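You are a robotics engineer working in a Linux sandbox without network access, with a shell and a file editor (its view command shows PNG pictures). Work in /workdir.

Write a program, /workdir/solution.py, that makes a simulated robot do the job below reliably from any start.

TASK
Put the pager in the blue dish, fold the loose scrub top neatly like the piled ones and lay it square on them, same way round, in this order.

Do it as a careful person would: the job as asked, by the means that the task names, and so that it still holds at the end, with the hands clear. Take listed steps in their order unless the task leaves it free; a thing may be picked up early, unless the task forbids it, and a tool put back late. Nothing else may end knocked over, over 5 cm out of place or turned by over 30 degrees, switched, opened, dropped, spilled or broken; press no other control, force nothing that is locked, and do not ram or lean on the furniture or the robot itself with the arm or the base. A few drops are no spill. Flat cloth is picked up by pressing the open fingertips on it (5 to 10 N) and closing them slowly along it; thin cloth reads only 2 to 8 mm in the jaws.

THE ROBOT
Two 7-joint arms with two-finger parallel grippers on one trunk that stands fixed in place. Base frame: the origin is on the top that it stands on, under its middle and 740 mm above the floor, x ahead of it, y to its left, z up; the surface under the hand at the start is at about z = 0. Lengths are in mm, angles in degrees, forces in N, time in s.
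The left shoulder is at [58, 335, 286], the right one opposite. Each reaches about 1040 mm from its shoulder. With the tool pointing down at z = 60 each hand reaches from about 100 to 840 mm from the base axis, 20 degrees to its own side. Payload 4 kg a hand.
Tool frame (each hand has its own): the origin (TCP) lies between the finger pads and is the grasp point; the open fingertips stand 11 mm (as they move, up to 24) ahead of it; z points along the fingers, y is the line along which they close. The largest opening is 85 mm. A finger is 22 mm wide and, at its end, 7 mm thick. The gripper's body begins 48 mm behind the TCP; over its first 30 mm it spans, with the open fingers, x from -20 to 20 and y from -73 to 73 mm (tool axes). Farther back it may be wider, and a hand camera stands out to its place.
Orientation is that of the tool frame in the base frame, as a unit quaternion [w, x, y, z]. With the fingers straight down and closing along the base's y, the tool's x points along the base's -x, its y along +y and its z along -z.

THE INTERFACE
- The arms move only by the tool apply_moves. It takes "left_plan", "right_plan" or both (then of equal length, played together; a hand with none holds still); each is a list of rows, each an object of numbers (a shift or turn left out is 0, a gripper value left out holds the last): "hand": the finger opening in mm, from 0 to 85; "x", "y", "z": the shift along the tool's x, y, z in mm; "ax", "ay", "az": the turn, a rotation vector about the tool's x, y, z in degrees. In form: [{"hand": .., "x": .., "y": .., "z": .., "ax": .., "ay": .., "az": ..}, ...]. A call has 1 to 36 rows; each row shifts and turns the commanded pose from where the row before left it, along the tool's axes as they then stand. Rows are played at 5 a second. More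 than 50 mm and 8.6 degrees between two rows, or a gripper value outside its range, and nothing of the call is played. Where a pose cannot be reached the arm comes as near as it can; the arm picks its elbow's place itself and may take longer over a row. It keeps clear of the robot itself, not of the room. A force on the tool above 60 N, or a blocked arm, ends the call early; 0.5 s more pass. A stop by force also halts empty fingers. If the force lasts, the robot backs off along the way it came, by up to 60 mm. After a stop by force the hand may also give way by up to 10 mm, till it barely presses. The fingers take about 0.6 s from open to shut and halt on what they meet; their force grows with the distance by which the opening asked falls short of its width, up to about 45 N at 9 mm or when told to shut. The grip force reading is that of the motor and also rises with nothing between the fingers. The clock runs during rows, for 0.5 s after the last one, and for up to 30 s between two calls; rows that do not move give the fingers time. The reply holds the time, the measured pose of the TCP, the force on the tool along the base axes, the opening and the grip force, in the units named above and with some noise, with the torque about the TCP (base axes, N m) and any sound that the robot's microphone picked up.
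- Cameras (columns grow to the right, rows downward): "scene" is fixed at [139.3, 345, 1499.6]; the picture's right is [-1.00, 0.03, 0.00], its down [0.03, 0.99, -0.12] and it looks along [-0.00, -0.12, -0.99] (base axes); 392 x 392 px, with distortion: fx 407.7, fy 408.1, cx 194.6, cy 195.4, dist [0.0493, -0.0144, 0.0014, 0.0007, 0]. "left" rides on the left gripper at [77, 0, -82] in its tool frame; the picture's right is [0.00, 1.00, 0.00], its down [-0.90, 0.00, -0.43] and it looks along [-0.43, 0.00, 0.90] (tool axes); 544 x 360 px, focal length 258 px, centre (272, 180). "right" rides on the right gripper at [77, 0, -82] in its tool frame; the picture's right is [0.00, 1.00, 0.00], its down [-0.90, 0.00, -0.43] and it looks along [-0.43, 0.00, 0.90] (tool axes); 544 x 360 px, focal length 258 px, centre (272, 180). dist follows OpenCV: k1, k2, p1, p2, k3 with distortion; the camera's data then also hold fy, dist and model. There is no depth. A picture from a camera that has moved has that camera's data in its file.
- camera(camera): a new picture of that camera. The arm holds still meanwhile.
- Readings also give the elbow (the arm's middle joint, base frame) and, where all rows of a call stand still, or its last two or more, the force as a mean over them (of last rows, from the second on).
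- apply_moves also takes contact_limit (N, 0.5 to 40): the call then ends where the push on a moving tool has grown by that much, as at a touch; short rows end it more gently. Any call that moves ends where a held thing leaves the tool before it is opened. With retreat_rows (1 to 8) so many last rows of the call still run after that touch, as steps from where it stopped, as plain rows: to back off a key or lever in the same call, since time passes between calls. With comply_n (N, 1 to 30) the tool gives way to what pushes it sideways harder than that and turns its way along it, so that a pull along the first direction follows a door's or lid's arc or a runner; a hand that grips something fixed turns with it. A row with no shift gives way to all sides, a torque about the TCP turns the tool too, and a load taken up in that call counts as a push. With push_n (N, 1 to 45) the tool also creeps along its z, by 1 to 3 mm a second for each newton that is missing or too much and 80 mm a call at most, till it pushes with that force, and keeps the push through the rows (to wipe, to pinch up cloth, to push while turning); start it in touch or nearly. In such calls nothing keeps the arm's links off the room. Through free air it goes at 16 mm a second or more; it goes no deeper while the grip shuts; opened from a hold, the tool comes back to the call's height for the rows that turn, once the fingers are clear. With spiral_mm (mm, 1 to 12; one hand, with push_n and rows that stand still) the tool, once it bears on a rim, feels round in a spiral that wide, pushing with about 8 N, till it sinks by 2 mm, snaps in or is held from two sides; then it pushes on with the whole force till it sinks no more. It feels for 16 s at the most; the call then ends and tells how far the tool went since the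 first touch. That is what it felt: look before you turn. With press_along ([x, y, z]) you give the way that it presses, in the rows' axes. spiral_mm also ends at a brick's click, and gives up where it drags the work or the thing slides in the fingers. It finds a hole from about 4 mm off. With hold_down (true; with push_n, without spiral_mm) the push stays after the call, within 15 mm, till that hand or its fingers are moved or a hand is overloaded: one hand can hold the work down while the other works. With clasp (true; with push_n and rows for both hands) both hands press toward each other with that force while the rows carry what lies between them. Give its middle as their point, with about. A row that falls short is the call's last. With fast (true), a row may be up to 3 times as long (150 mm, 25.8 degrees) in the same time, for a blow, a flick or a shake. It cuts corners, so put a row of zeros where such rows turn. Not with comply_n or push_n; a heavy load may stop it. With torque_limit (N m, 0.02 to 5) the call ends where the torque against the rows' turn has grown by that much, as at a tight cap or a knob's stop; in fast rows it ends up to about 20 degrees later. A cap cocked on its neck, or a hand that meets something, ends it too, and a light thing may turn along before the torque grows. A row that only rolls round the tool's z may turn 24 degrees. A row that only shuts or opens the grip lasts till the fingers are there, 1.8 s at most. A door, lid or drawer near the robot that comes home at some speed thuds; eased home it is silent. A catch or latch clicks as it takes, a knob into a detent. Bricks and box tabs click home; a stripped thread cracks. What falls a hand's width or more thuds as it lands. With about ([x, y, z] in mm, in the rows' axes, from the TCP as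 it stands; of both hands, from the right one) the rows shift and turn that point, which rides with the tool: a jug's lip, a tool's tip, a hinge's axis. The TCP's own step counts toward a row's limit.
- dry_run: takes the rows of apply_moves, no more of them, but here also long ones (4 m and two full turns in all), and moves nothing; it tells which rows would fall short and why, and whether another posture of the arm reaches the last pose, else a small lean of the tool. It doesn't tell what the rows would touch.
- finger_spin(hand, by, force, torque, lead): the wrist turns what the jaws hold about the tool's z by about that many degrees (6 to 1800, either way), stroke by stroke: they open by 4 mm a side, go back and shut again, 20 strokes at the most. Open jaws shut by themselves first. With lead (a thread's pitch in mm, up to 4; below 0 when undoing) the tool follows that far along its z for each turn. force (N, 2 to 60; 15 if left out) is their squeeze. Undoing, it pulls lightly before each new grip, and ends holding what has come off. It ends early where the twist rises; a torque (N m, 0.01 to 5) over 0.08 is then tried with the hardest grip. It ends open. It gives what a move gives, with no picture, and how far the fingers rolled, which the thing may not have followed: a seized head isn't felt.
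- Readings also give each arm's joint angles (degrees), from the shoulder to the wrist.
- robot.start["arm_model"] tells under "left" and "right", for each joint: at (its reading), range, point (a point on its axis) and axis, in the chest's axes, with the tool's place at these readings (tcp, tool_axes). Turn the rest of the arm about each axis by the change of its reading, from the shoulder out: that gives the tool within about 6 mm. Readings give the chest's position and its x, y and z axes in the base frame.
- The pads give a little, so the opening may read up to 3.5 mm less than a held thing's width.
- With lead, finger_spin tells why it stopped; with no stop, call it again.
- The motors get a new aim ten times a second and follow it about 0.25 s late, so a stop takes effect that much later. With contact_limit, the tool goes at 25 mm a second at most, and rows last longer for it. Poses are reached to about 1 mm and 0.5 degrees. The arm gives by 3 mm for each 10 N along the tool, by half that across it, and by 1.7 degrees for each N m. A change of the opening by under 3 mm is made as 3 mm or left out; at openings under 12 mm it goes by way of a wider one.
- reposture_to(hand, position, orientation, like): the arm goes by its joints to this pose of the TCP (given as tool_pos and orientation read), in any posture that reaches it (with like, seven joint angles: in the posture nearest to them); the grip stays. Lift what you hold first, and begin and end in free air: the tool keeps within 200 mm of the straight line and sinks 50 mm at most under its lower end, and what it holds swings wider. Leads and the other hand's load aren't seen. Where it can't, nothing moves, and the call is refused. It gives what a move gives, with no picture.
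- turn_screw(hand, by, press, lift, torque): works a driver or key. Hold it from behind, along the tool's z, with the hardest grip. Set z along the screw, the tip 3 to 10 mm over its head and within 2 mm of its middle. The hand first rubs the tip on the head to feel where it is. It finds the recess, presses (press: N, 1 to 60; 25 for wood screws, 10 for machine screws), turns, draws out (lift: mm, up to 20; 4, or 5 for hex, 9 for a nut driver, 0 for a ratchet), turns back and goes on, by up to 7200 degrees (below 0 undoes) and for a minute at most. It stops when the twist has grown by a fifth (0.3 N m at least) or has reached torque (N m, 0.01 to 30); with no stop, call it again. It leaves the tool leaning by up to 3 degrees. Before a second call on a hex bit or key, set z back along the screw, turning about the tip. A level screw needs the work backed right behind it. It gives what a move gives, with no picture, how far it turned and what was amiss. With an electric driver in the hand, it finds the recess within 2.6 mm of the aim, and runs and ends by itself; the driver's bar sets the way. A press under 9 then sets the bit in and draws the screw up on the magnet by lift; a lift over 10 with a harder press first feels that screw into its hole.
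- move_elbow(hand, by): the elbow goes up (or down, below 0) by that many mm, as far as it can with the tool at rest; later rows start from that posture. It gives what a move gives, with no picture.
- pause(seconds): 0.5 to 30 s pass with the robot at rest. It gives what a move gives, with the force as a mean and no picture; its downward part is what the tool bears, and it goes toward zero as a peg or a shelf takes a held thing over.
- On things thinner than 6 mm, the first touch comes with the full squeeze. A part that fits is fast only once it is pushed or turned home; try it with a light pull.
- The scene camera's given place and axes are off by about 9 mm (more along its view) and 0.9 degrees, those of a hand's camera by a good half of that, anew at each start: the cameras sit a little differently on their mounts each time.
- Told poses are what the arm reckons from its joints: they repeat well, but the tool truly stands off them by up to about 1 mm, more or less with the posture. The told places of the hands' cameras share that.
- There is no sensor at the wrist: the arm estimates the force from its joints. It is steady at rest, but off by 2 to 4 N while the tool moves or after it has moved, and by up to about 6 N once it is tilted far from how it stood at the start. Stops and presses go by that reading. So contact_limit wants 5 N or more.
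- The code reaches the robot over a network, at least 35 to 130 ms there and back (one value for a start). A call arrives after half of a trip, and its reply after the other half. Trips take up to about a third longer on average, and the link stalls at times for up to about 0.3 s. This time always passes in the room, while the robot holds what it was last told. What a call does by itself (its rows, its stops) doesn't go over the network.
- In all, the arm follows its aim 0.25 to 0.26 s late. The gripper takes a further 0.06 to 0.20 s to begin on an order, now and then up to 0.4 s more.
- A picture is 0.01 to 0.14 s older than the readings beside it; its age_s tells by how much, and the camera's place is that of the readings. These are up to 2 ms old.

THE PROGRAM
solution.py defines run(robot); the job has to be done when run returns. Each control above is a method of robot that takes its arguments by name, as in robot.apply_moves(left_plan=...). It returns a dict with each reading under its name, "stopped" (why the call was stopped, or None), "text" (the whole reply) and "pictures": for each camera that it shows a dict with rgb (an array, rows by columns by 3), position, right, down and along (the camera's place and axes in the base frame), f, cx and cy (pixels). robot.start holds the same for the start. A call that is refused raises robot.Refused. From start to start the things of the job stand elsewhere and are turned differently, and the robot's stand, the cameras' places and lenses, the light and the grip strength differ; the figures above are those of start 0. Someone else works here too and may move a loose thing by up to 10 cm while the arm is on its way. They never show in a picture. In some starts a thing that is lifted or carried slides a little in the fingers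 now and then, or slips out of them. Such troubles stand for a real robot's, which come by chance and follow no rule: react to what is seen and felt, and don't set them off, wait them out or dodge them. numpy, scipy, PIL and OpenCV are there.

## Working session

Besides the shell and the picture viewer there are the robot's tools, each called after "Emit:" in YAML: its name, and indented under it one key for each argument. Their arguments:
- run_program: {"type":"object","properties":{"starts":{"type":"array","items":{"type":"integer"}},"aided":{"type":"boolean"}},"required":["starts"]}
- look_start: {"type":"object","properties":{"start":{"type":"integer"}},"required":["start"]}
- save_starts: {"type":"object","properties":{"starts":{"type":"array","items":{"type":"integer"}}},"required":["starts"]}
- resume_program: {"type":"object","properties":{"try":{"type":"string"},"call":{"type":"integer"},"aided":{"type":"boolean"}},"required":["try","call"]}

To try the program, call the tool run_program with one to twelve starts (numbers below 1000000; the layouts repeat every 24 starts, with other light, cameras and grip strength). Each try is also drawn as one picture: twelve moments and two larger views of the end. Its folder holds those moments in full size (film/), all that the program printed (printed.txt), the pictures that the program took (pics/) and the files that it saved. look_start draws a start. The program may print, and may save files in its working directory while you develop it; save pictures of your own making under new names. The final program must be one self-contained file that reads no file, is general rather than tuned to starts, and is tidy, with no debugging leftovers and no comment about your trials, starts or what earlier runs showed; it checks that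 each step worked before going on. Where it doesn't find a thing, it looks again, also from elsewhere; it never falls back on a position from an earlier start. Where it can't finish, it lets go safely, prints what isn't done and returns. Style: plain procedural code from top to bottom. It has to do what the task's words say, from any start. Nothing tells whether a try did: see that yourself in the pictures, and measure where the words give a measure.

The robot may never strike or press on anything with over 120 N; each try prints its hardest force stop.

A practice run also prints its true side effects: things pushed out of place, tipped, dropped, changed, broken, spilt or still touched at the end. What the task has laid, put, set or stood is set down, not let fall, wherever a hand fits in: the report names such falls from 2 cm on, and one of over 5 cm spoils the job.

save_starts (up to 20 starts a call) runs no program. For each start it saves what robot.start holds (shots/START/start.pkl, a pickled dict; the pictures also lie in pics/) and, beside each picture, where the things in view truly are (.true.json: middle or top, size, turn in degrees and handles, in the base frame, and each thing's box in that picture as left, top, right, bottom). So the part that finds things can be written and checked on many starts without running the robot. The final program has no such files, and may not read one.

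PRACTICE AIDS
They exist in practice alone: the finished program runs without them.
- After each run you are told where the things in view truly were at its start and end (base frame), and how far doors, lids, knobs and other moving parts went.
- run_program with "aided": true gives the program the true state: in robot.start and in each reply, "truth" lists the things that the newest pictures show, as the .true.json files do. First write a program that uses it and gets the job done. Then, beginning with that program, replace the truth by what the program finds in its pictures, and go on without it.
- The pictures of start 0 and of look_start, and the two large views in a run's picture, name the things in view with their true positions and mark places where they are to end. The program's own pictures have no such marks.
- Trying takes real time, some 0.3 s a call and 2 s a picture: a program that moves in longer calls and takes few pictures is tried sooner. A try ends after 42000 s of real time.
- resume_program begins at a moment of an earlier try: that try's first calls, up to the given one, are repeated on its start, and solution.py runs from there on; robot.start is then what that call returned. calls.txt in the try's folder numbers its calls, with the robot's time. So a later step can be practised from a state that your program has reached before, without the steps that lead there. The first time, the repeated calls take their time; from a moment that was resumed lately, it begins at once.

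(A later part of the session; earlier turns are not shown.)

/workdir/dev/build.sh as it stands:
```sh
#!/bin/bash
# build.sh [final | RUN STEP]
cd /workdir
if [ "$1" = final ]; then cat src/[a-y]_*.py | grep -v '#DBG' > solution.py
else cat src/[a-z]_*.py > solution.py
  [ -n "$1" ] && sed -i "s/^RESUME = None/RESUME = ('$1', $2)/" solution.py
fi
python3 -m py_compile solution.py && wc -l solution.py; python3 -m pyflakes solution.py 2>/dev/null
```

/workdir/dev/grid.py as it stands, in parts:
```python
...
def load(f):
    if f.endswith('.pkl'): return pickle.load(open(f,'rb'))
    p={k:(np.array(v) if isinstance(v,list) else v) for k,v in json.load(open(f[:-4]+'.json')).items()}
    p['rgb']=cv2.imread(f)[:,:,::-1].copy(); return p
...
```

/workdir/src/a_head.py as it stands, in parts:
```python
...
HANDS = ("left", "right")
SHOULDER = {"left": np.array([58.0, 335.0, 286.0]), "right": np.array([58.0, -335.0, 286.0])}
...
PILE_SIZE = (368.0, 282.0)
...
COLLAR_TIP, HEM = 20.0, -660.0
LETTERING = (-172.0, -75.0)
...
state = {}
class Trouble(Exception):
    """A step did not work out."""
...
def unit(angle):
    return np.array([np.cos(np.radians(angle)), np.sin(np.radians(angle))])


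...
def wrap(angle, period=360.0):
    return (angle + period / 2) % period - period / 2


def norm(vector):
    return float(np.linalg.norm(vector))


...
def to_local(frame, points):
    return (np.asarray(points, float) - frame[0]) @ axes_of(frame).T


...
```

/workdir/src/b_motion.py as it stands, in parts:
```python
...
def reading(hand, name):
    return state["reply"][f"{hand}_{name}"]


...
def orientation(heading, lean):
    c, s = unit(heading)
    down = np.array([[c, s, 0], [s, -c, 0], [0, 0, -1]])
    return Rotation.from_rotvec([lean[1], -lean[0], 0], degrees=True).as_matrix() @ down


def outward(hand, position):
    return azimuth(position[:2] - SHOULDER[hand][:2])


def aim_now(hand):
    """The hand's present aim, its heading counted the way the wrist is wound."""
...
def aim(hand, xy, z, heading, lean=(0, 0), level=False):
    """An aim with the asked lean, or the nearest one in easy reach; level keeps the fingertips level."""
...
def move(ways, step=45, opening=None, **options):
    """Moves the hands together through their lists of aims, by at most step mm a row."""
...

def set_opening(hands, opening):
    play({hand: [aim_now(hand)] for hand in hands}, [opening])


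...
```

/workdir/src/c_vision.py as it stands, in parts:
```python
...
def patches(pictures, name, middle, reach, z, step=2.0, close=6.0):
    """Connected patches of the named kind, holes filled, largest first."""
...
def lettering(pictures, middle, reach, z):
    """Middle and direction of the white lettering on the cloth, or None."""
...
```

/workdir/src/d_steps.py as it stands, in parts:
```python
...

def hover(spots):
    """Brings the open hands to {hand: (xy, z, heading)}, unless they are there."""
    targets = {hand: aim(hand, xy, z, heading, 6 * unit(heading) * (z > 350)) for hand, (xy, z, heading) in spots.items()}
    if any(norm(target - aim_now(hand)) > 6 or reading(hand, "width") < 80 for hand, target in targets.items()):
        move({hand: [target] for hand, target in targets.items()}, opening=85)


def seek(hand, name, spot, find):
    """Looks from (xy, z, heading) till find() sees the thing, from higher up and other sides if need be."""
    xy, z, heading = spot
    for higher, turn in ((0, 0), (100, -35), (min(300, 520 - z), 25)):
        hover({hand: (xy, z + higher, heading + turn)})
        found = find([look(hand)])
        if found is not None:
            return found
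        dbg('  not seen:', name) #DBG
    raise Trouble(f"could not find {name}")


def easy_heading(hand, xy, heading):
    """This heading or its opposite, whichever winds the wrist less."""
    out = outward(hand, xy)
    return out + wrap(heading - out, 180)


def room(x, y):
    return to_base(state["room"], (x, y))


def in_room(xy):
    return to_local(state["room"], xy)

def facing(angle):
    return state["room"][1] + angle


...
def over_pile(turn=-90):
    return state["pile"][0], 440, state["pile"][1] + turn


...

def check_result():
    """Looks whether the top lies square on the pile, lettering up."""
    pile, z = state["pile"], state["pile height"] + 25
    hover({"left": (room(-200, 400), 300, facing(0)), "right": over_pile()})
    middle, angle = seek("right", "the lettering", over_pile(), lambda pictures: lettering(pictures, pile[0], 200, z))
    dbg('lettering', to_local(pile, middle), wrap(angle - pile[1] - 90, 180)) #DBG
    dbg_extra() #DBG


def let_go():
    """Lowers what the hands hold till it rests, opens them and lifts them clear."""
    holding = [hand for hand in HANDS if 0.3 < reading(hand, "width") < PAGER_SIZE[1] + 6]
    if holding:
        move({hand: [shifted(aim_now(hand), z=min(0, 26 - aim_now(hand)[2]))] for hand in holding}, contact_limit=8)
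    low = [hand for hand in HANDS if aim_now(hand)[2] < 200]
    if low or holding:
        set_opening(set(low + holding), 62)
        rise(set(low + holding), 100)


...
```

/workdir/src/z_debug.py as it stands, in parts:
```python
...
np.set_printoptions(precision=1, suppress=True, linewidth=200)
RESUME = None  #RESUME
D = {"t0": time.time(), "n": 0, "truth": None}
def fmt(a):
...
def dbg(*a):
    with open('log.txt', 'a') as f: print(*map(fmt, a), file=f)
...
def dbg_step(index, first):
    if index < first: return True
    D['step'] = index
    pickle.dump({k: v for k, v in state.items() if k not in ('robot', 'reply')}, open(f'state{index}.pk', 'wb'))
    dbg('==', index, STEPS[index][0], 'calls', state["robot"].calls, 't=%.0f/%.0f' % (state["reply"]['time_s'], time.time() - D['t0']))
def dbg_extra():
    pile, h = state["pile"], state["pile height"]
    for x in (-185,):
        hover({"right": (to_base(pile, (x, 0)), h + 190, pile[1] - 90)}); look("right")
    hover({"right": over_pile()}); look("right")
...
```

View /workdir/dev/t.png

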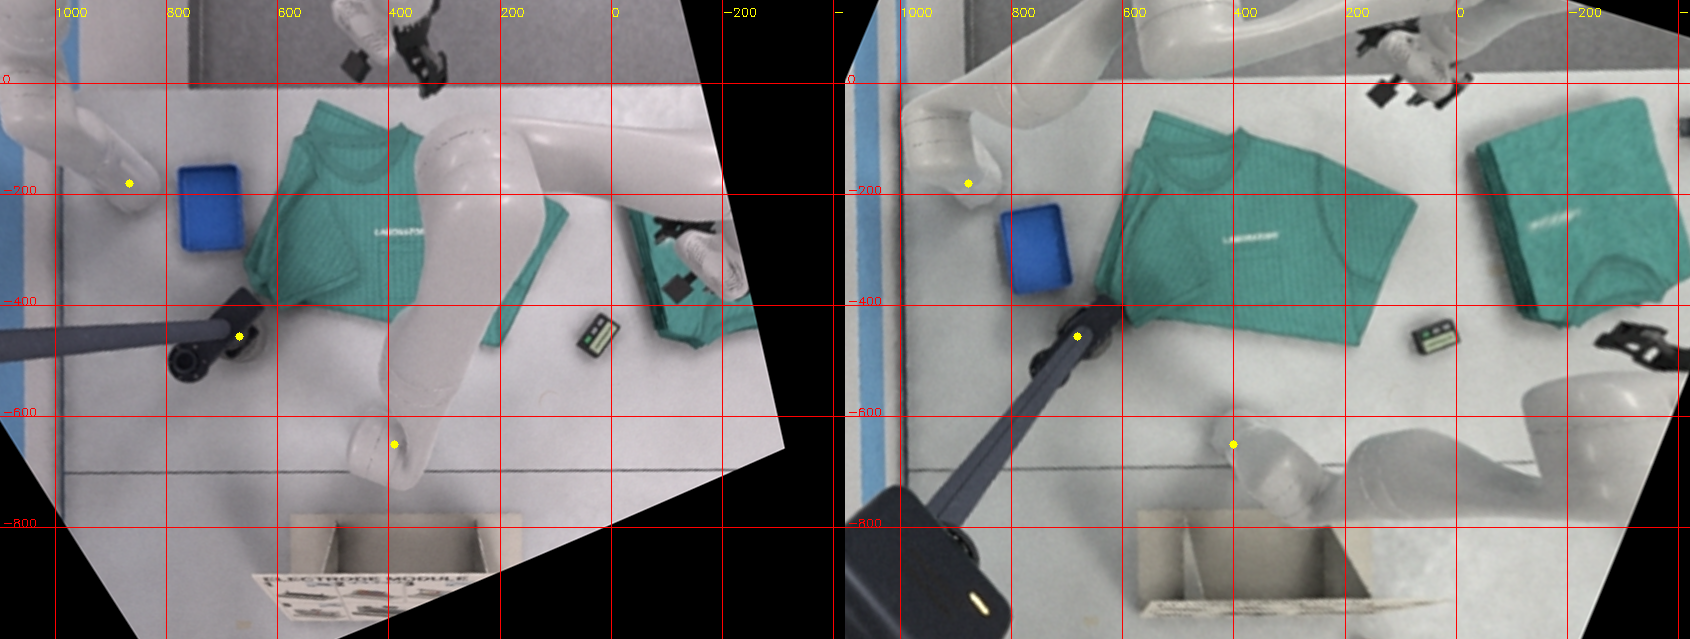

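```bash
cd /workdir
python3 - <<'E'
p='/workdir/src/z_debug.py'; s=open(p).read()
s=s.replace("RESUME = None  #RESUME","RESUME = None  #RESUME\nSTOP = 99").replace("    if index < first: return True","    if index < first or index > STOP: return True")
open(p,'w').write(s)
E
dev/build.sh; python3 dev/mock.py | tail -2; sed -i 's/^STOP = 99/STOP = 2/' solution.py
```

```text
1063 solution.py
lettering [-15.2 -72.8] -0.03253
The pager is in the dish and the folded top lies on the pile.
```

Emit:
run_program:
  starts: [51,63,64,67,97,98,100,101]
  aided: true

```text
start 51: the program ran to its end; ended at 43 s after 29 calls; force stops 0; side effects: none; picture: runs/038_start51/film.png
truly, at the start (base frame, mm): pager middle [439.0, -435.0, 10.0], turned -171.0 degrees; dish top [124.0, 208.0, 4.0], turned 150.0 degrees; teal scrub top middle [343.0, -93.0, 7.0], its own corners (two of the hem, then the upper outer ends) [[428.0, 178.0, 2.0], [598.0, -287.0, 2.0], [603.0, -268.0, 5.0], [266.0, -83.0, 9.0]], the middle of its top edge [435.0, 78.0, 6.0], 49% lying open; folded teal scrub top middle [775.0, -483.0, 49.0], turned 141.0 degrees; folded teal scrub top middle [770.0, -492.0, 29.0], turned 142.0 degrees; folded teal scrub top middle [769.0, -498.0, 9.0], turned 139.0 degrees
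truly, at the end (base frame, mm): pager middle [127.0, 209.0, 14.0], turned -30.0 degrees; dish top [124.0, 208.0, 4.0], turned 150.0 degrees; teal scrub top middle [343.0, -93.0, 7.0], its own corners (two of the hem, then the upper outer ends) [[428.0, 178.0, 2.0], [598.0, -287.0, 2.0], [603.0, -268.0, 5.0], [266.0, -83.0, 9.0]], the middle of its top edge [435.0, 78.0, 6.0], 49% lying open; blue dish middle [124.0, 208.0, 13.0], turned 150.0 degrees
Stopped: could not find the dish. Not done: putting the pager in the dish, measuring the pile, spreading the top, turning it over, folding its far side, folding it across, turning the packet, laying it on the pile, checking that it lies square.

start 63: the program ran to its end; ended at 57 s after 30 calls; force stops 0; side effects: none; picture: runs/038_start63/film.png
truly, at the start (base frame, mm): pager middle [455.0, -462.0, 10.0], turned -171.0 degrees; dish top [127.0, 195.0, 4.0], turned 138.0 degrees; teal scrub top middle [319.0, -69.0, 7.0], its own corners (two of the hem, then the upper outer ends) [[405.0, 202.0, 2.0], [573.0, -264.0, 2.0], [578.0, -245.0, 5.0], [242.0, -59.0, 9.0]], the middle of its top edge [412.0, 102.0, 6.0], 49% lying open; blue dish middle [127.0, 195.0, 13.0], turned 138.0 degrees; folded teal scrub top middle [725.0, -490.0, 49.0], turned 149.0 degrees; folded teal scrub top middle [715.0, -492.0, 29.0], turned 150.0 degrees
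truly, at the end (base frame, mm): pager middle [128.0, 194.0, 14.0], turned -43.0 degrees; dish top [127.0, 196.0, 4.0], turned 138.0 degrees; teal scrub top middle [319.0, -69.0, 7.0], its own corners (two of the hem, then the upper outer ends) [[405.0, 202.0, 2.0], [573.0, -264.0, 2.0], [578.0, -245.0, 5.0], [242.0, -59.0, 9.0]], the middle of its top edge [412.0, 102.0, 6.0], 49% lying open
Stopped: could not find the pile. Not done: measuring the pile, spreading the top, turning it over, folding its far side, folding it across, turning the packet, laying it on the pile, checking that it lies square.

start 64: the program ran to its end; ended at 128 s after 102 calls; force stops 0; side effects: none; picture: runs/038_start64/film.png
truly, at the start (base frame, mm): pager middle [467.0, -474.0, 10.0], turned 148.0 degrees; dish top [76.0, 154.0, 4.0], turned 146.0 degrees; teal scrub top middle [306.0, -88.0, 7.0], its own corners (two of the hem, then the upper outer ends) [[390.0, 183.0, 2.0], [561.0, -282.0, 2.0], [565.0, -262.0, 5.0], [228.0, -79.0, 9.0]], the middle of its top edge [397.0, 83.0, 6.0], 49% lying open; folded teal scrub top middle [765.0, -453.0, 49.0], turned 144.0 degrees; folded teal scrub top middle [759.0, -459.0, 29.0], turned 145.0 degrees; folded teal scrub top middle [762.0, -469.0, 9.0], turned 142.0 degrees
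truly, at the end (base frame, mm): pager middle [452.0, -33.0, 17.0], turned -139.0 degrees; dish top [76.0, 154.0, 4.0], turned 146.0 degrees; teal scrub top middle [315.0, -86.0, 7.0], its own corners (two of the hem, then the upper outer ends) [[418.0, 166.0, 2.0], [568.0, -258.0, 2.0], [570.0, -237.0, 5.0], [236.0, -82.0, 9.0]], the middle of its top edge [416.0, 68.0, 6.0], 47% lying open
Taking the pager anew: could not find the dish.
Taking the pager anew: could not find the dish.
Taking the pager anew: could not find the dish.
Taking the pager anew: could not find the dish.
Taking the pager anew: could not find the dish.
Taking the pager anew: the fingers missed the pager.
Taking the pager anew: could not find the dish.
Stopped: the pager would not stay in the fingers. Not done: putting the pager in the dish, measuring the pile, spreading the top, turning it over, folding its far side, folding it across, turning the packet, laying it on the pile, checking that it lies square.

start 67: the program ran to its end; ended at 58 s after 30 calls; force stops 0; side effects: none; picture: runs/038_start67/film.png
truly, at the start (base frame, mm): pager middle [428.0, -456.0, 10.0], turned 155.0 degrees; dish top [46.0, 163.0, 4.0], turned 144.0 degrees; teal scrub top middle [305.0, -89.0, 7.0], its own corners (two of the hem, then the upper outer ends) [[371.0, 188.0, 2.0], [572.0, -265.0, 2.0], [575.0, -246.0, 5.0], [227.0, -84.0, 9.0]], the middle of its top edge [385.0, 88.0, 6.0], 49% lying open; folded teal scrub top middle [751.0, -487.0, 49.0], turned 151.0 degrees; folded teal scrub top middle [740.0, -487.0, 29.0], turned 152.0 degrees; folded teal scrub top middle [744.0, -497.0, 9.0], turned 149.0 degrees
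truly, at the end (base frame, mm): pager middle [44.0, 162.0, 14.0], turned -36.0 degrees; dish top [46.0, 163.0, 4.0], turned 144.0 degrees; teal scrub top middle [305.0, -89.0, 7.0], its own corners (two of the hem, then the upper outer ends) [[371.0, 188.0, 2.0], [572.0, -265.0, 2.0], [575.0, -246.0, 5.0], [227.0, -84.0, 9.0]], the middle of its top edge [385.0, 88.0, 6.0], 49% lying open
Stopped: could not find the pile. Not done: measuring the pile, spreading the top, turning it over, folding its far side, folding it across, turning the packet, laying it on the pile, checking that it lies square.

start 97: the program ran to its end; ended at 57 s after 31 calls; force stops 0; side effects: none; picture: runs/038_start97/film.png
truly, at the start (base frame, mm): pager middle [182.0, -93.0, 10.0], turned 125.0 degrees; dish top [234.0, 628.0, 4.0], turned 78.0 degrees; teal scrub top middle [327.0, 241.0, 7.0], its own corners (two of the hem, then the upper outer ends) [[579.0, 374.0, 2.0], [370.0, -76.0, 2.0], [387.0, -66.0, 5.0], [279.0, 303.0, 9.0]], the middle of its top edge [513.0, 298.0, 6.0], 49% lying open; blue dish middle [234.0, 628.0, 13.0], turned 78.0 degrees; folded teal scrub top middle [379.0, -333.0, 49.0], turned 93.0 degrees; folded teal scrub top middle [369.0, -333.0, 29.0], turned 94.0 degrees
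truly, at the end (base frame, mm): pager middle [236.0, 631.0, 14.0], turned -102.0 degrees; dish top [234.0, 628.0, 4.0], turned 78.0 degrees; teal scrub top middle [327.0, 241.0, 7.0], its own corners (two of the hem, then the upper outer ends) [[579.0, 374.0, 2.0], [370.0, -76.0, 2.0], [387.0, -66.0, 5.0], [279.0, 303.0, 9.0]], the middle of its top edge [513.0, 298.0, 6.0], 49% lying open; folded teal scrub top middle [379.0, -333.0, 49.0], turned 93.0 degrees; folded teal scrub top middle [369.0, -333.0, 29.0], turned 94.0 degrees; folded teal scrub top middle [364.0, -336.0, 9.0], turned 91.0 degrees; blue dish middle [234.0, 628.0, 13.0], turned 78.0 degrees; long red sample tube middle [497.0, -545.0, 59.0], turned 90.0 degrees; short yellow sample tube middle [497.0, -583.0, 46.0], turned 90.0 degrees; short yellow sample tube middle [497.0, -621.0, 46.0], turned 90.0 degrees; long red sample tube middle [497.0, -659.0, 59.0], turned 90.0 degrees; rotor cross middle [342.0, -670.0, 23.0], turned 90.0 degrees; short yellow sample tube middle [497.0, -697.0, 46.0], turned 90.0 degrees
The pager is in the dish and the folded top lies on the pile.

start 98: the program ran to its end; ended at 51 s after 27 calls; force stops 0; side effects: none; picture: runs/038_start98/film.png
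truly, at the start (base frame, mm): pager middle [195.0, -60.0, 10.0], turned 152.0 degrees; dish top [279.0, 610.0, 4.0], turned 97.0 degrees; teal scrub top middle [321.0, 258.0, 7.0], its own corners (two of the hem, then the upper outer ends) [[571.0, 393.0, 2.0], [367.0, -59.0, 2.0], [383.0, -48.0, 5.0], [272.0, 319.0, 9.0]], the middle of its top edge [506.0, 316.0, 6.0], 49% lying open; blue dish middle [279.0, 610.0, 13.0], turned 97.0 degrees; folded teal scrub top middle [398.0, -302.0, 49.0], turned 90.0 degrees; folded teal scrub top middle [388.0, -298.0, 29.0], turned 91.0 degrees; folded teal scrub top middle [381.0, -301.0, 9.0], turned 89.0 degrees
truly, at the end (base frame, mm): pager middle [277.0, 612.0, 14.0], turned -83.0 degrees; dish top [279.0, 610.0, 4.0], turned 97.0 degrees; teal scrub top middle [321.0, 258.0, 7.0], its own corners (two of the hem, then the upper outer ends) [[571.0, 393.0, 2.0], [367.0, -59.0, 2.0], [383.0, -48.0, 5.0], [272.0, 319.0, 9.0]], the middle of its top edge [506.0, 316.0, 6.0], 49% lying open; folded teal scrub top middle [398.0, -302.0, 49.0], turned 90.0 degrees; folded teal scrub top middle [388.0, -298.0, 29.0], turned 91.0 degrees; folded teal scrub top middle [381.0, -301.0, 9.0], turned 89.0 degrees; blue dish middle [279.0, 610.0, 13.0], turned 97.0 degrees; long red sample tube middle [497.0, -545.0, 59.0], turned 90.0 degrees; short yellow sample tube middle [497.0, -583.0, 46.0], turned 90.0 degrees; short yellow sample tube middle [497.0, -621.0, 46.0], turned 90.0 degrees; long red sample tube middle [497.0, -659.0, 59.0], turned 90.0 degrees; rotor cross middle [342.0, -670.0, 23.0], turned 90.0 degrees
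The pager is in the dish and the folded top lies on the pile.

start 100: the program ran to its end; ended at 47 s after 25 calls; force stops 0; side effects: none; picture: runs/038_start100/film.png
truly, at the start (base frame, mm): pager middle [280.0, -105.0, 10.0], turned 110.0 degrees; dish top [384.0, 651.0, 4.0], turned 117.0 degrees; teal scrub top middle [327.0, 241.0, 7.0], its own corners (two of the hem, then the upper outer ends) [[579.0, 374.0, 2.0], [370.0, -76.0, 2.0], [387.0, -66.0, 5.0], [279.0, 303.0, 9.0]], the middle of its top edge [513.0, 298.0, 6.0], 49% lying open; blue dish middle [384.0, 651.0, 13.0], turned 117.0 degrees
truly, at the end (base frame, mm): pager middle [381.0, 649.0, 14.0], turned -62.0 degrees; dish top [384.0, 651.0, 4.0], turned 117.0 degrees; teal scrub top middle [327.0, 241.0, 7.0], its own corners (two of the hem, then the upper outer ends) [[579.0, 374.0, 2.0], [370.0, -76.0, 2.0], [387.0, -66.0, 5.0], [279.0, 303.0, 9.0]], the middle of its top edge [513.0, 298.0, 6.0], 49% lying open; folded teal scrub top middle [358.0, -318.0, 49.0], turned 99.0 degrees; folded teal scrub top middle [350.0, -317.0, 29.0], turned 100.0 degrees; folded teal scrub top middle [345.0, -327.0, 9.0], turned 97.0 degrees; blue dish middle [384.0, 651.0, 13.0], turned 117.0 degrees; long red sample tube middle [497.0, -545.0, 59.0], turned 90.0 degrees; short yellow sample tube middle [497.0, -583.0, 46.0], turned 90.0 degrees; short yellow sample tube middle [497.0, -621.0, 46.0], turned 90.0 degrees; long red sample tube middle [497.0, -659.0, 59.0], turned 90.0 degrees; rotor cross middle [342.0, -670.0, 23.0], turned 90.0 degrees
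The pager is in the dish and the folded top lies on the pile.

start 101: the program ran to its end; ended at 53 s after 28 calls; force stops 0; side effects: none; picture: runs/038_start101/film.png
truly, at the start (base frame, mm): pager middle [109.0, -15.0, 10.0], turned 80.0 degrees; dish top [390.0, 648.0, 4.0], turned 68.0 degrees; teal scrub top middle [298.0, 258.0, 7.0], its own corners (two of the hem, then the upper outer ends) [[549.0, 391.0, 2.0], [341.0, -59.0, 2.0], [358.0, -48.0, 5.0], [250.0, 320.0, 9.0]], the middle of its top edge [484.0, 315.0, 6.0], 49% lying open; blue dish middle [390.0, 648.0, 13.0], turned 68.0 degrees; folded teal scrub top middle [382.0, -334.0, 49.0], turned 86.0 degrees; folded teal scrub top middle [372.0, -325.0, 29.0], turned 87.0 degrees; folded teal scrub top middle [367.0, -327.0, 9.0], turned 84.0 degrees
truly, at the end (base frame, mm): pager middle [388.0, 649.0, 14.0], turned -112.0 degrees; dish top [391.0, 648.0, 4.0], turned 68.0 degrees; teal scrub top middle [298.0, 258.0, 7.0], its own corners (two of the hem, then the upper outer ends) [[549.0, 391.0, 2.0], [341.0, -59.0, 2.0], [358.0, -48.0, 5.0], [250.0, 320.0, 9.0]], the middle of its top edge [484.0, 315.0, 6.0], 49% lying open; folded teal scrub top middle [382.0, -334.0, 49.0], turned 86.0 degrees; folded teal scrub top middle [372.0, -325.0, 29.0], turned 87.0 degrees; folded teal scrub top middle [367.0, -327.0, 9.0], turned 84.0 degrees; blue dish middle [391.0, 648.0, 13.0], turned 68.0 degrees; long red sample tube middle [497.0, -545.0, 59.0], turned 90.0 degrees; short yellow sample tube middle [497.0, -583.0, 46.0], turned 90.0 degrees; short yellow sample tube middle [497.0, -621.0, 46.0], turned 90.0 degrees; long red sample tube middle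 [497.0, -659.0, 59.0], turned 90.0 degrees; rotor cross middle [342.0, -670.0, 23.0], turned 90.0 degrees; short yellow sample tube middle [497.0, -697.0, 46.0], turned 90.0 degrees
The pager is in the dish and the folded top lies on the pile.
```

```bash
cd /workdir; for s in 51 63 64 67; do echo "--- $s"; grep -v "TRUE\|mount" runs/038_start$s/log.txt | cut -c1-170 | head -16; done; python3 - <<'E'
import pickle,cv2,glob,numpy as np
fs=sorted(glob.glob('/workdir/runs/038_start51/look*_1_*.pkl'))[-3:]+sorted(glob.glob('/workdir/runs/038_start64/look*_1_*.pkl'))[1:4]+sorted(glob.glob('/workdir/runs/038_start63/look*_2_*.pkl'))[-3:]
ims=[]
for f in fs:
    im=pickle.load(open(f,'rb'))[0]['rgb'][:,:,::-1].copy(); cv2.putText(im,f[-24:],(5,20),0,.6,(0,0,255),2); ims.append(cv2.resize(im,None,fx=.8,fy=.8))
cv2.imwrite('/workdir/dev/t.png',np.vstack([np.hstack(ims[i:i+3]) for i in (0,3,6)]))
E
```

```text
--- 51
== 0 finding the things calls 0 t=0/0
survey {edge: ((322 322) 45), pile: ((776 -484) 231.2), top: ((449 80) 44.7), dish: ((127 204) 61.4), pager: ((442 -434) 189)}
== 1 putting the pager in the dish calls 6 t=10/14
  pager [ 441.7 -434.3] 189 0.85
  outline dish moved [4.2 6.1] -0.9 share 0.78
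   SHORT right 13.5 1.3 [124. 211.  55. 150.   0.   0.] (76.9 46.4 -9.9 84.3 9.3 50.4 62)
  set down t=35/40  |l [388, 484, 350] w85.3 F[-1, -1, 1] j3=13 |r [124, 211, 27] w46.0 F[1, 1, -2] j3=-9
   SHORT right 56.6 0 [123. 210.  87. 150.   0.   0.] (78 50 -9.1 84.9 9.8 45.9 59.6)
   SHORT right 120 0.1 [123. 210. 150. 150.  -0.   0.] (78 50 -9.1 84.8 9.8 45.9 59.6)
  pager [129.  210.4] 330 0.73
   SHORT right 190 0.1 [124. 211. 220. 150.   0.   0.] (78 50 -9.1 84.8 9.8 45.9 59.6)
  not seen: the dish
   SHORT right 290 35 [124. 211. 320. 115.   0.   0.] (78 50 -9.1 84.8 9.8 45.9 59.6)
  not seen: the dish
   SHORT right 488.8 30 [124. 211. 520. 175.  -4.  16.] (78 49.9 -9.2 84.8 9.8 46 59.6)
  not seen: the dish
--- 63
== 0 finding the things calls 0 t=0/0
survey {edge: ((329 327) 44.8), pile: ((732 -489) 239.2), top: ((427 109) 44), dish: ((125 200) 48.2), pager: ((463 -459) 187.5)}
== 1 putting the pager in the dish calls 6 t=12/14
  pager [ 459. -461.] 189 0.85
  outline dish moved [-4.1 -2.9] -0.4 share 0.75
   STOPPED stopped in row 4 (right hand): the force on the tool changed by as much as was asked; the 
  set down t=36/39 STOP |l [388, 484, 351] w85.1 F[0, 2, 2] j3=14 |r [125, 196, 26] w46.0 F[1, 0, 0] j3=-51
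   SHORT right 15.7 0.1 [126. 195. 150. 138.   0.   0.] (54.3 51.7 -55.9 82.4 44.1 69.3 22.1)
  pager [127.1 193.2] 318 0.83
   SHORT right 86.4 0.1 [125. 195. 220. 138.   0.   0.] (54.3 51.8 -55.9 82.4 44.1 69.3 22.1)
  in dish [24.  36.3]
== 2 measuring the pile calls 23 t=40/44
  not seen: the pile
  not seen: the pile
  not seen: the pile
--- 64
== 0 finding the things calls 0 t=0/0
survey {edge: ((330 326) 44.6), pile: ((771 -453) 232.7), top: ((409 89) 44.2), dish: ((80 156) 56.3), pager: ((465 -481) 144)}
== 1 putting the pager in the dish calls 6 t=9/10
  pager [ 470. -477.] 148 0.85
   SHORT right 221.2 107.9 [323. 120.  68. 139.   0.   0.] (175.3 -73.5 97.1 93.2 73.7 82.2 -55.4)
   SHORT right 440.8 114.7 [ 80. 156.  68. 146.   0.   0.] (175.4 -77.9 91.3 93.4 78 88 -56.9)
  outline dish moved [0. 0.] 0 share 0
   SHORT right 457.7 114.3 [ 80. 156. 198. 146.   0.   0.] (175.4 -77.7 91.1 93.6 77.8 88.1 -56.7)
   SHORT right 507.2 113.7 [ 80. 156. 328. 146.   0.   0.] (175.2 -77.5 90.9 94.6 78.2 87.6 -57)
  pager [471.3 -37.2] 213 0.83
   SHORT right 99.1 0.5 [471. -37.  50.  33.   0.   0.] (175.1 -66.8 91.2 89.6 66.8 88.8 -51.7)
   SHORT right 438.2 113.4 [ 80. 156.  71. 146.   0.   0.] (175.1 -77.4 91.6 94.1 77.5 87.5 -55.9)
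  outline dish moved [0. 0.] 0 share 0
   SHORT right 454 112.4 [ 80. 156. 201. 146.   0.   0.] (175.3 -78.7 89.7 94.5 78.5 89.3 -56)
   SHORT right 504.1 111.9 [ 80. 156. 331. 146.   0.   0.] (175.5 -78.4 89.6 94.6 78.2 89.5 -55.7)
  pager [468.9 -36.9] 214 0.84
--- 67
== 0 finding the things calls 0 t=0/0
survey {edge: ((305 341) 48.2), pile: ((754 -486) 241.3), top: ((407 99) 51), dish: ((41 155) 56), pager: ((432 -454) 154.5)}
== 1 putting the pager in the dish calls 6 t=10/12
  pager [ 431.1 -457.9] 154 0.86
  outline dish moved [7.7 5.1] -2.2 share 0.76
   STOPPED stopped in row 4 (right hand): the force on the tool changed by as much as was asked; the 
  set down t=36/38 STOP |l [390, 484, 351] w85.3 F[-2, 1, -1] j3=16 |r [41, 164, 27] w46.1 F[1, 0, 2] j3=-2
  pager [ 41.1 163.1] 324 0.83
  in dish [25.2 37.6]
== 2 measuring the pile calls 23 t=41/45
  not seen: the pile
  not seen: the pile
  not seen: the pile
```

View /workdir/dev/t.png

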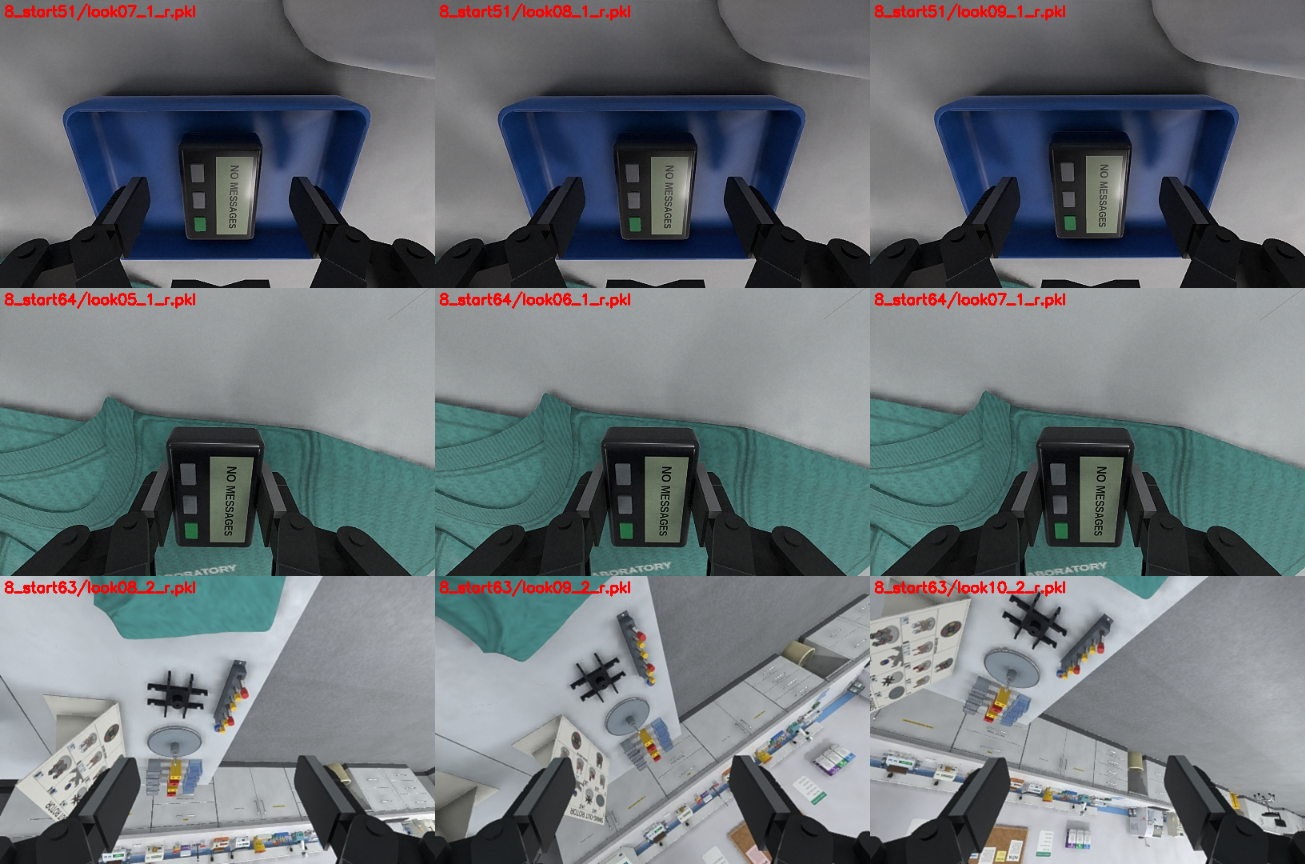

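```bash
cd /workdir; python3 - <<'E'
p='src/d_steps.py'; s=open(p).read()
i=s.index("def hover("); j=s.index("def seek(")
s=s[:i]+'''def viewpoint(hand, xy, z, heading):
    """An aim at height z that shows xy; where the hand has to lean, it stays back."""
    lean, inward = 6 * unit(heading) * (z > 350), -unit(outward(hand, xy))
    for back in range(0, 400, 20):
        target = aim(hand, xy + back * inward, z, heading, lean)
        if z * np.tan(np.radians((lean - target[4:]) @ inward)) < back + 40:
            break
    return target


def hover(spots):
    """Brings the open hands to {hand: (xy, z, heading)}, unless they are there."""
    targets = {hand: viewpoint(hand, *spot) for hand, spot in spots.items()}
    if any(norm(target - aim_now(hand)) > 6 or reading(hand, "width") < 80 for hand, target in targets.items()):
        move({hand: [target] for hand, target in targets.items()}, opening=85)
    for hand, target in targets.items():
        if norm(target - aim_now(hand)) > 40 or abs(reading(hand, "joint angles")[2]) > 60:
            untwist(hand, target)


'''+s[j:]
i=s.index("def easy_heading("); j=s.index("def room(")
s=s[:i]+'''def easy_heading(hand, xy, heading):
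    """This heading or its opposite: the one that winds the wrist less and keeps the camera off the robot."""
    out = outward(hand, xy)

    def trouble(angle):
        posts = (np.zeros(2), SHOULDER[HANDS[hand == "left"]][:2])
        return abs(angle - out) + 2 * max(0, 150 - min(norm(xy + 77 * unit(angle) - post) for post in posts))

    return min((out + wrap(heading + turn - out) for turn in (0, 180)), key=trouble)


'''+s[j:]
i=s.index("def check_result("); j=s.index("def let_go(")
s=s[:i]+'''def check_result():
    """Looks whether the top lies square on the pile, lettering up."""
    pile, z = state["pile"], state["pile height"]

    def find(pictures):
        words = lettering(pictures, pile[0], 200, z + 22)
        return words and (*words, patches(pictures, "cloth", pile[0], 400, z + 12)[0]["border"])

    hover({"left": (room(-200, 400), 300, facing(0)), "right": over_pile()})
    middle, angle, border = seek("right", "the lettering", over_pile(), find)
    shift = to_local(pile, middle) - LETTERING - (PILE_SIZE[0] / 2 - COLLAR_TIP, 0)
    overhang = abs(to_local(pile, border)).max(0) - np.array(PILE_SIZE) / 2
    dbg('lettering', shift, wrap(angle - pile[1] - 90, 180), 'overhang', overhang) #DBG
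    dbg_extra() #DBG
    if max(*abs(shift), *overhang) > 30 or abs(wrap(angle - pile[1] - 90, 180)) > 12:
        raise Trouble("the top does not lie square on the pile")


'''+s[j:]
open(p,'w').write(s)
p='src/b_motion.py'; s=open(p).read()
i=s.index("def set_opening(")
s=s[:i]+'''def untwist(hand, target):
    """Brings the arm to an aim in free air by its joints, with the elbow up."""
    sign, out = (-1 if hand == "left" else 1), outward(hand, target)
    x, y, z, w = Rotation.from_matrix(orientation(target[3], target[4:])).as_quat().tolist()
    dbg('   untwist', hand, target.round(), reading(hand, "joint angles")) #DBG
    try:
        state["reply"] = state["robot"].reposture_to(hand=hand, position=target[:3].tolist(), orientation=[w, x, y, z],
                                                     like=[sign * out, 30, 0, 80, 0, 70, sign * float(target[3] - out)])
    except state["robot"].Refused as refusal:
        dbg('   refused', str(refusal)[:150]) #DBG
        if norm(target - aim_now(hand)) > 40:
            raise Trouble(f"the {hand} arm cannot get there") from refusal
    dbg('   ->', reading(hand, "joint angles")) #DBG


'''+s[i:]
open(p,'w').write(s)
p='src/z_debug.py'; s=open(p).read()
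i=s.index("def dbg_extra"); 
s=s[:i]+'''def dbg_extra(): pass
def dbg_packet(): pass
'''
open(p,'w').write(s)
E
dev/build.sh; python3 dev/mock.py | grep -v "carried\|outline\|mount\|pinch" | cut -c1-150 | tail -32
```

```text
1098 solution.py
  in dish [23.4 39.6]
== 2 measuring the pile calls 20 t=28/3
pile [ 370.  -319.8] 184
   STOPPED contact
  pile height 55.4 t=36/3 STOP |l [390, 641, 220] w85.0 F[0, 0, 0] j3=0 |r [370, -320, 66] w85.0 F[0, 0, 0] j3=0
gap 713 hem y 38
== 3 spreading the top calls 25 t=38/3
corner [378.  -87.3] 63
== 4 turning it over calls 39 t=66/4
neck [401.  544.1] 0
hem [-661.5 -164. ] spots ([556.1 504.6] [565.  -95.4])
== 5 folding its far side calls 49 t=85/4
neck [295. 545.] 0
near [-659.5  133.5] far [-659.5 -248.5] fold [-100.   133.5] sleeve [ -73.7 -268. ] reach 283 travels {left: 215.9, right: 122}
== 6 folding it across calls 58 t=99/4
neck [294.8 545.7] 0.1
strip ([-659.5  135.5] [-659.5 -136.5]) ([-150.   139.5] [-150.  -140.5]) ([ -40.  -141.5] [ -70.  -141.5] [-100.  -140.5] [-130.  -140.5])
mid-arc [287.8 280.1] ([-110.   139.5] [-110.  -142.5]) axis 90 91.29
== 7 turning the packet calls 73 t=118/5
  slid t=126/5  |l [431, 140, 36] w60.0 F[0, 0, 0] j3=0 |r [266, 2, 36] w60.0 F[0, 0, 0] j3=0
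== 8 laying it on the pile calls 77 t=127/5
pile [ 370.2 -319.5] 184
pile [ 370.2 -321. ] 184
  packet L 373 W 279 284 [[   2.5  142.5]
 [   1.5 -142.5]]
packet ([492.2 191.9] 40.12) length 352.6 near [[   0.5  144.5]
 [  -2.5 -142.5]]
outside 2
      ! left [ 281. -225.  104.] strain 0 lean 33 rel 40
== 9 checking that it lies square calls 97 t=161/6
lettering [-7.3  2.4] -0.07181 overhang [-8.7 -3.2]
The pager is in the dish and the folded top lies on the pile.
```

```bash
cd /workdir; ls; wc -l src/*.py; cat dev/build.sh; ls runs | tail -20
```

```text
__pycache__
dev
pics
runs
shots
solution.py
src
start0
   87 src/a_head.py
  171 src/b_motion.py
  327 src/c_vision.py
  453 src/d_steps.py
   60 src/z_debug.py
 1098 total
#!/bin/bash
# build.sh [final | RUN STEP]
cd /workdir
if [ "$1" = final ]; then cat src/[a-y]_*.py | grep -v '#DBG' > solution.py
else cat src/[a-z]_*.py > solution.py
  [ -n "$1" ] && sed -i "s/^RESUME = None/RESUME = ('$1', $2)/" solution.py
fi
python3 -m py_compile solution.py && wc -l solution.py; python3 -m pyflakes solution.py 2>/dev/null
027_start28
028_start49
028_start54
029_start54
030_start54
031_start54
032_start54
033_start54
034_start54
035_start54
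036_start54
037_start54
038_start100
038_start101
038_start51
038_start63
038_start64
038_start67
038_start97
038_start98
```

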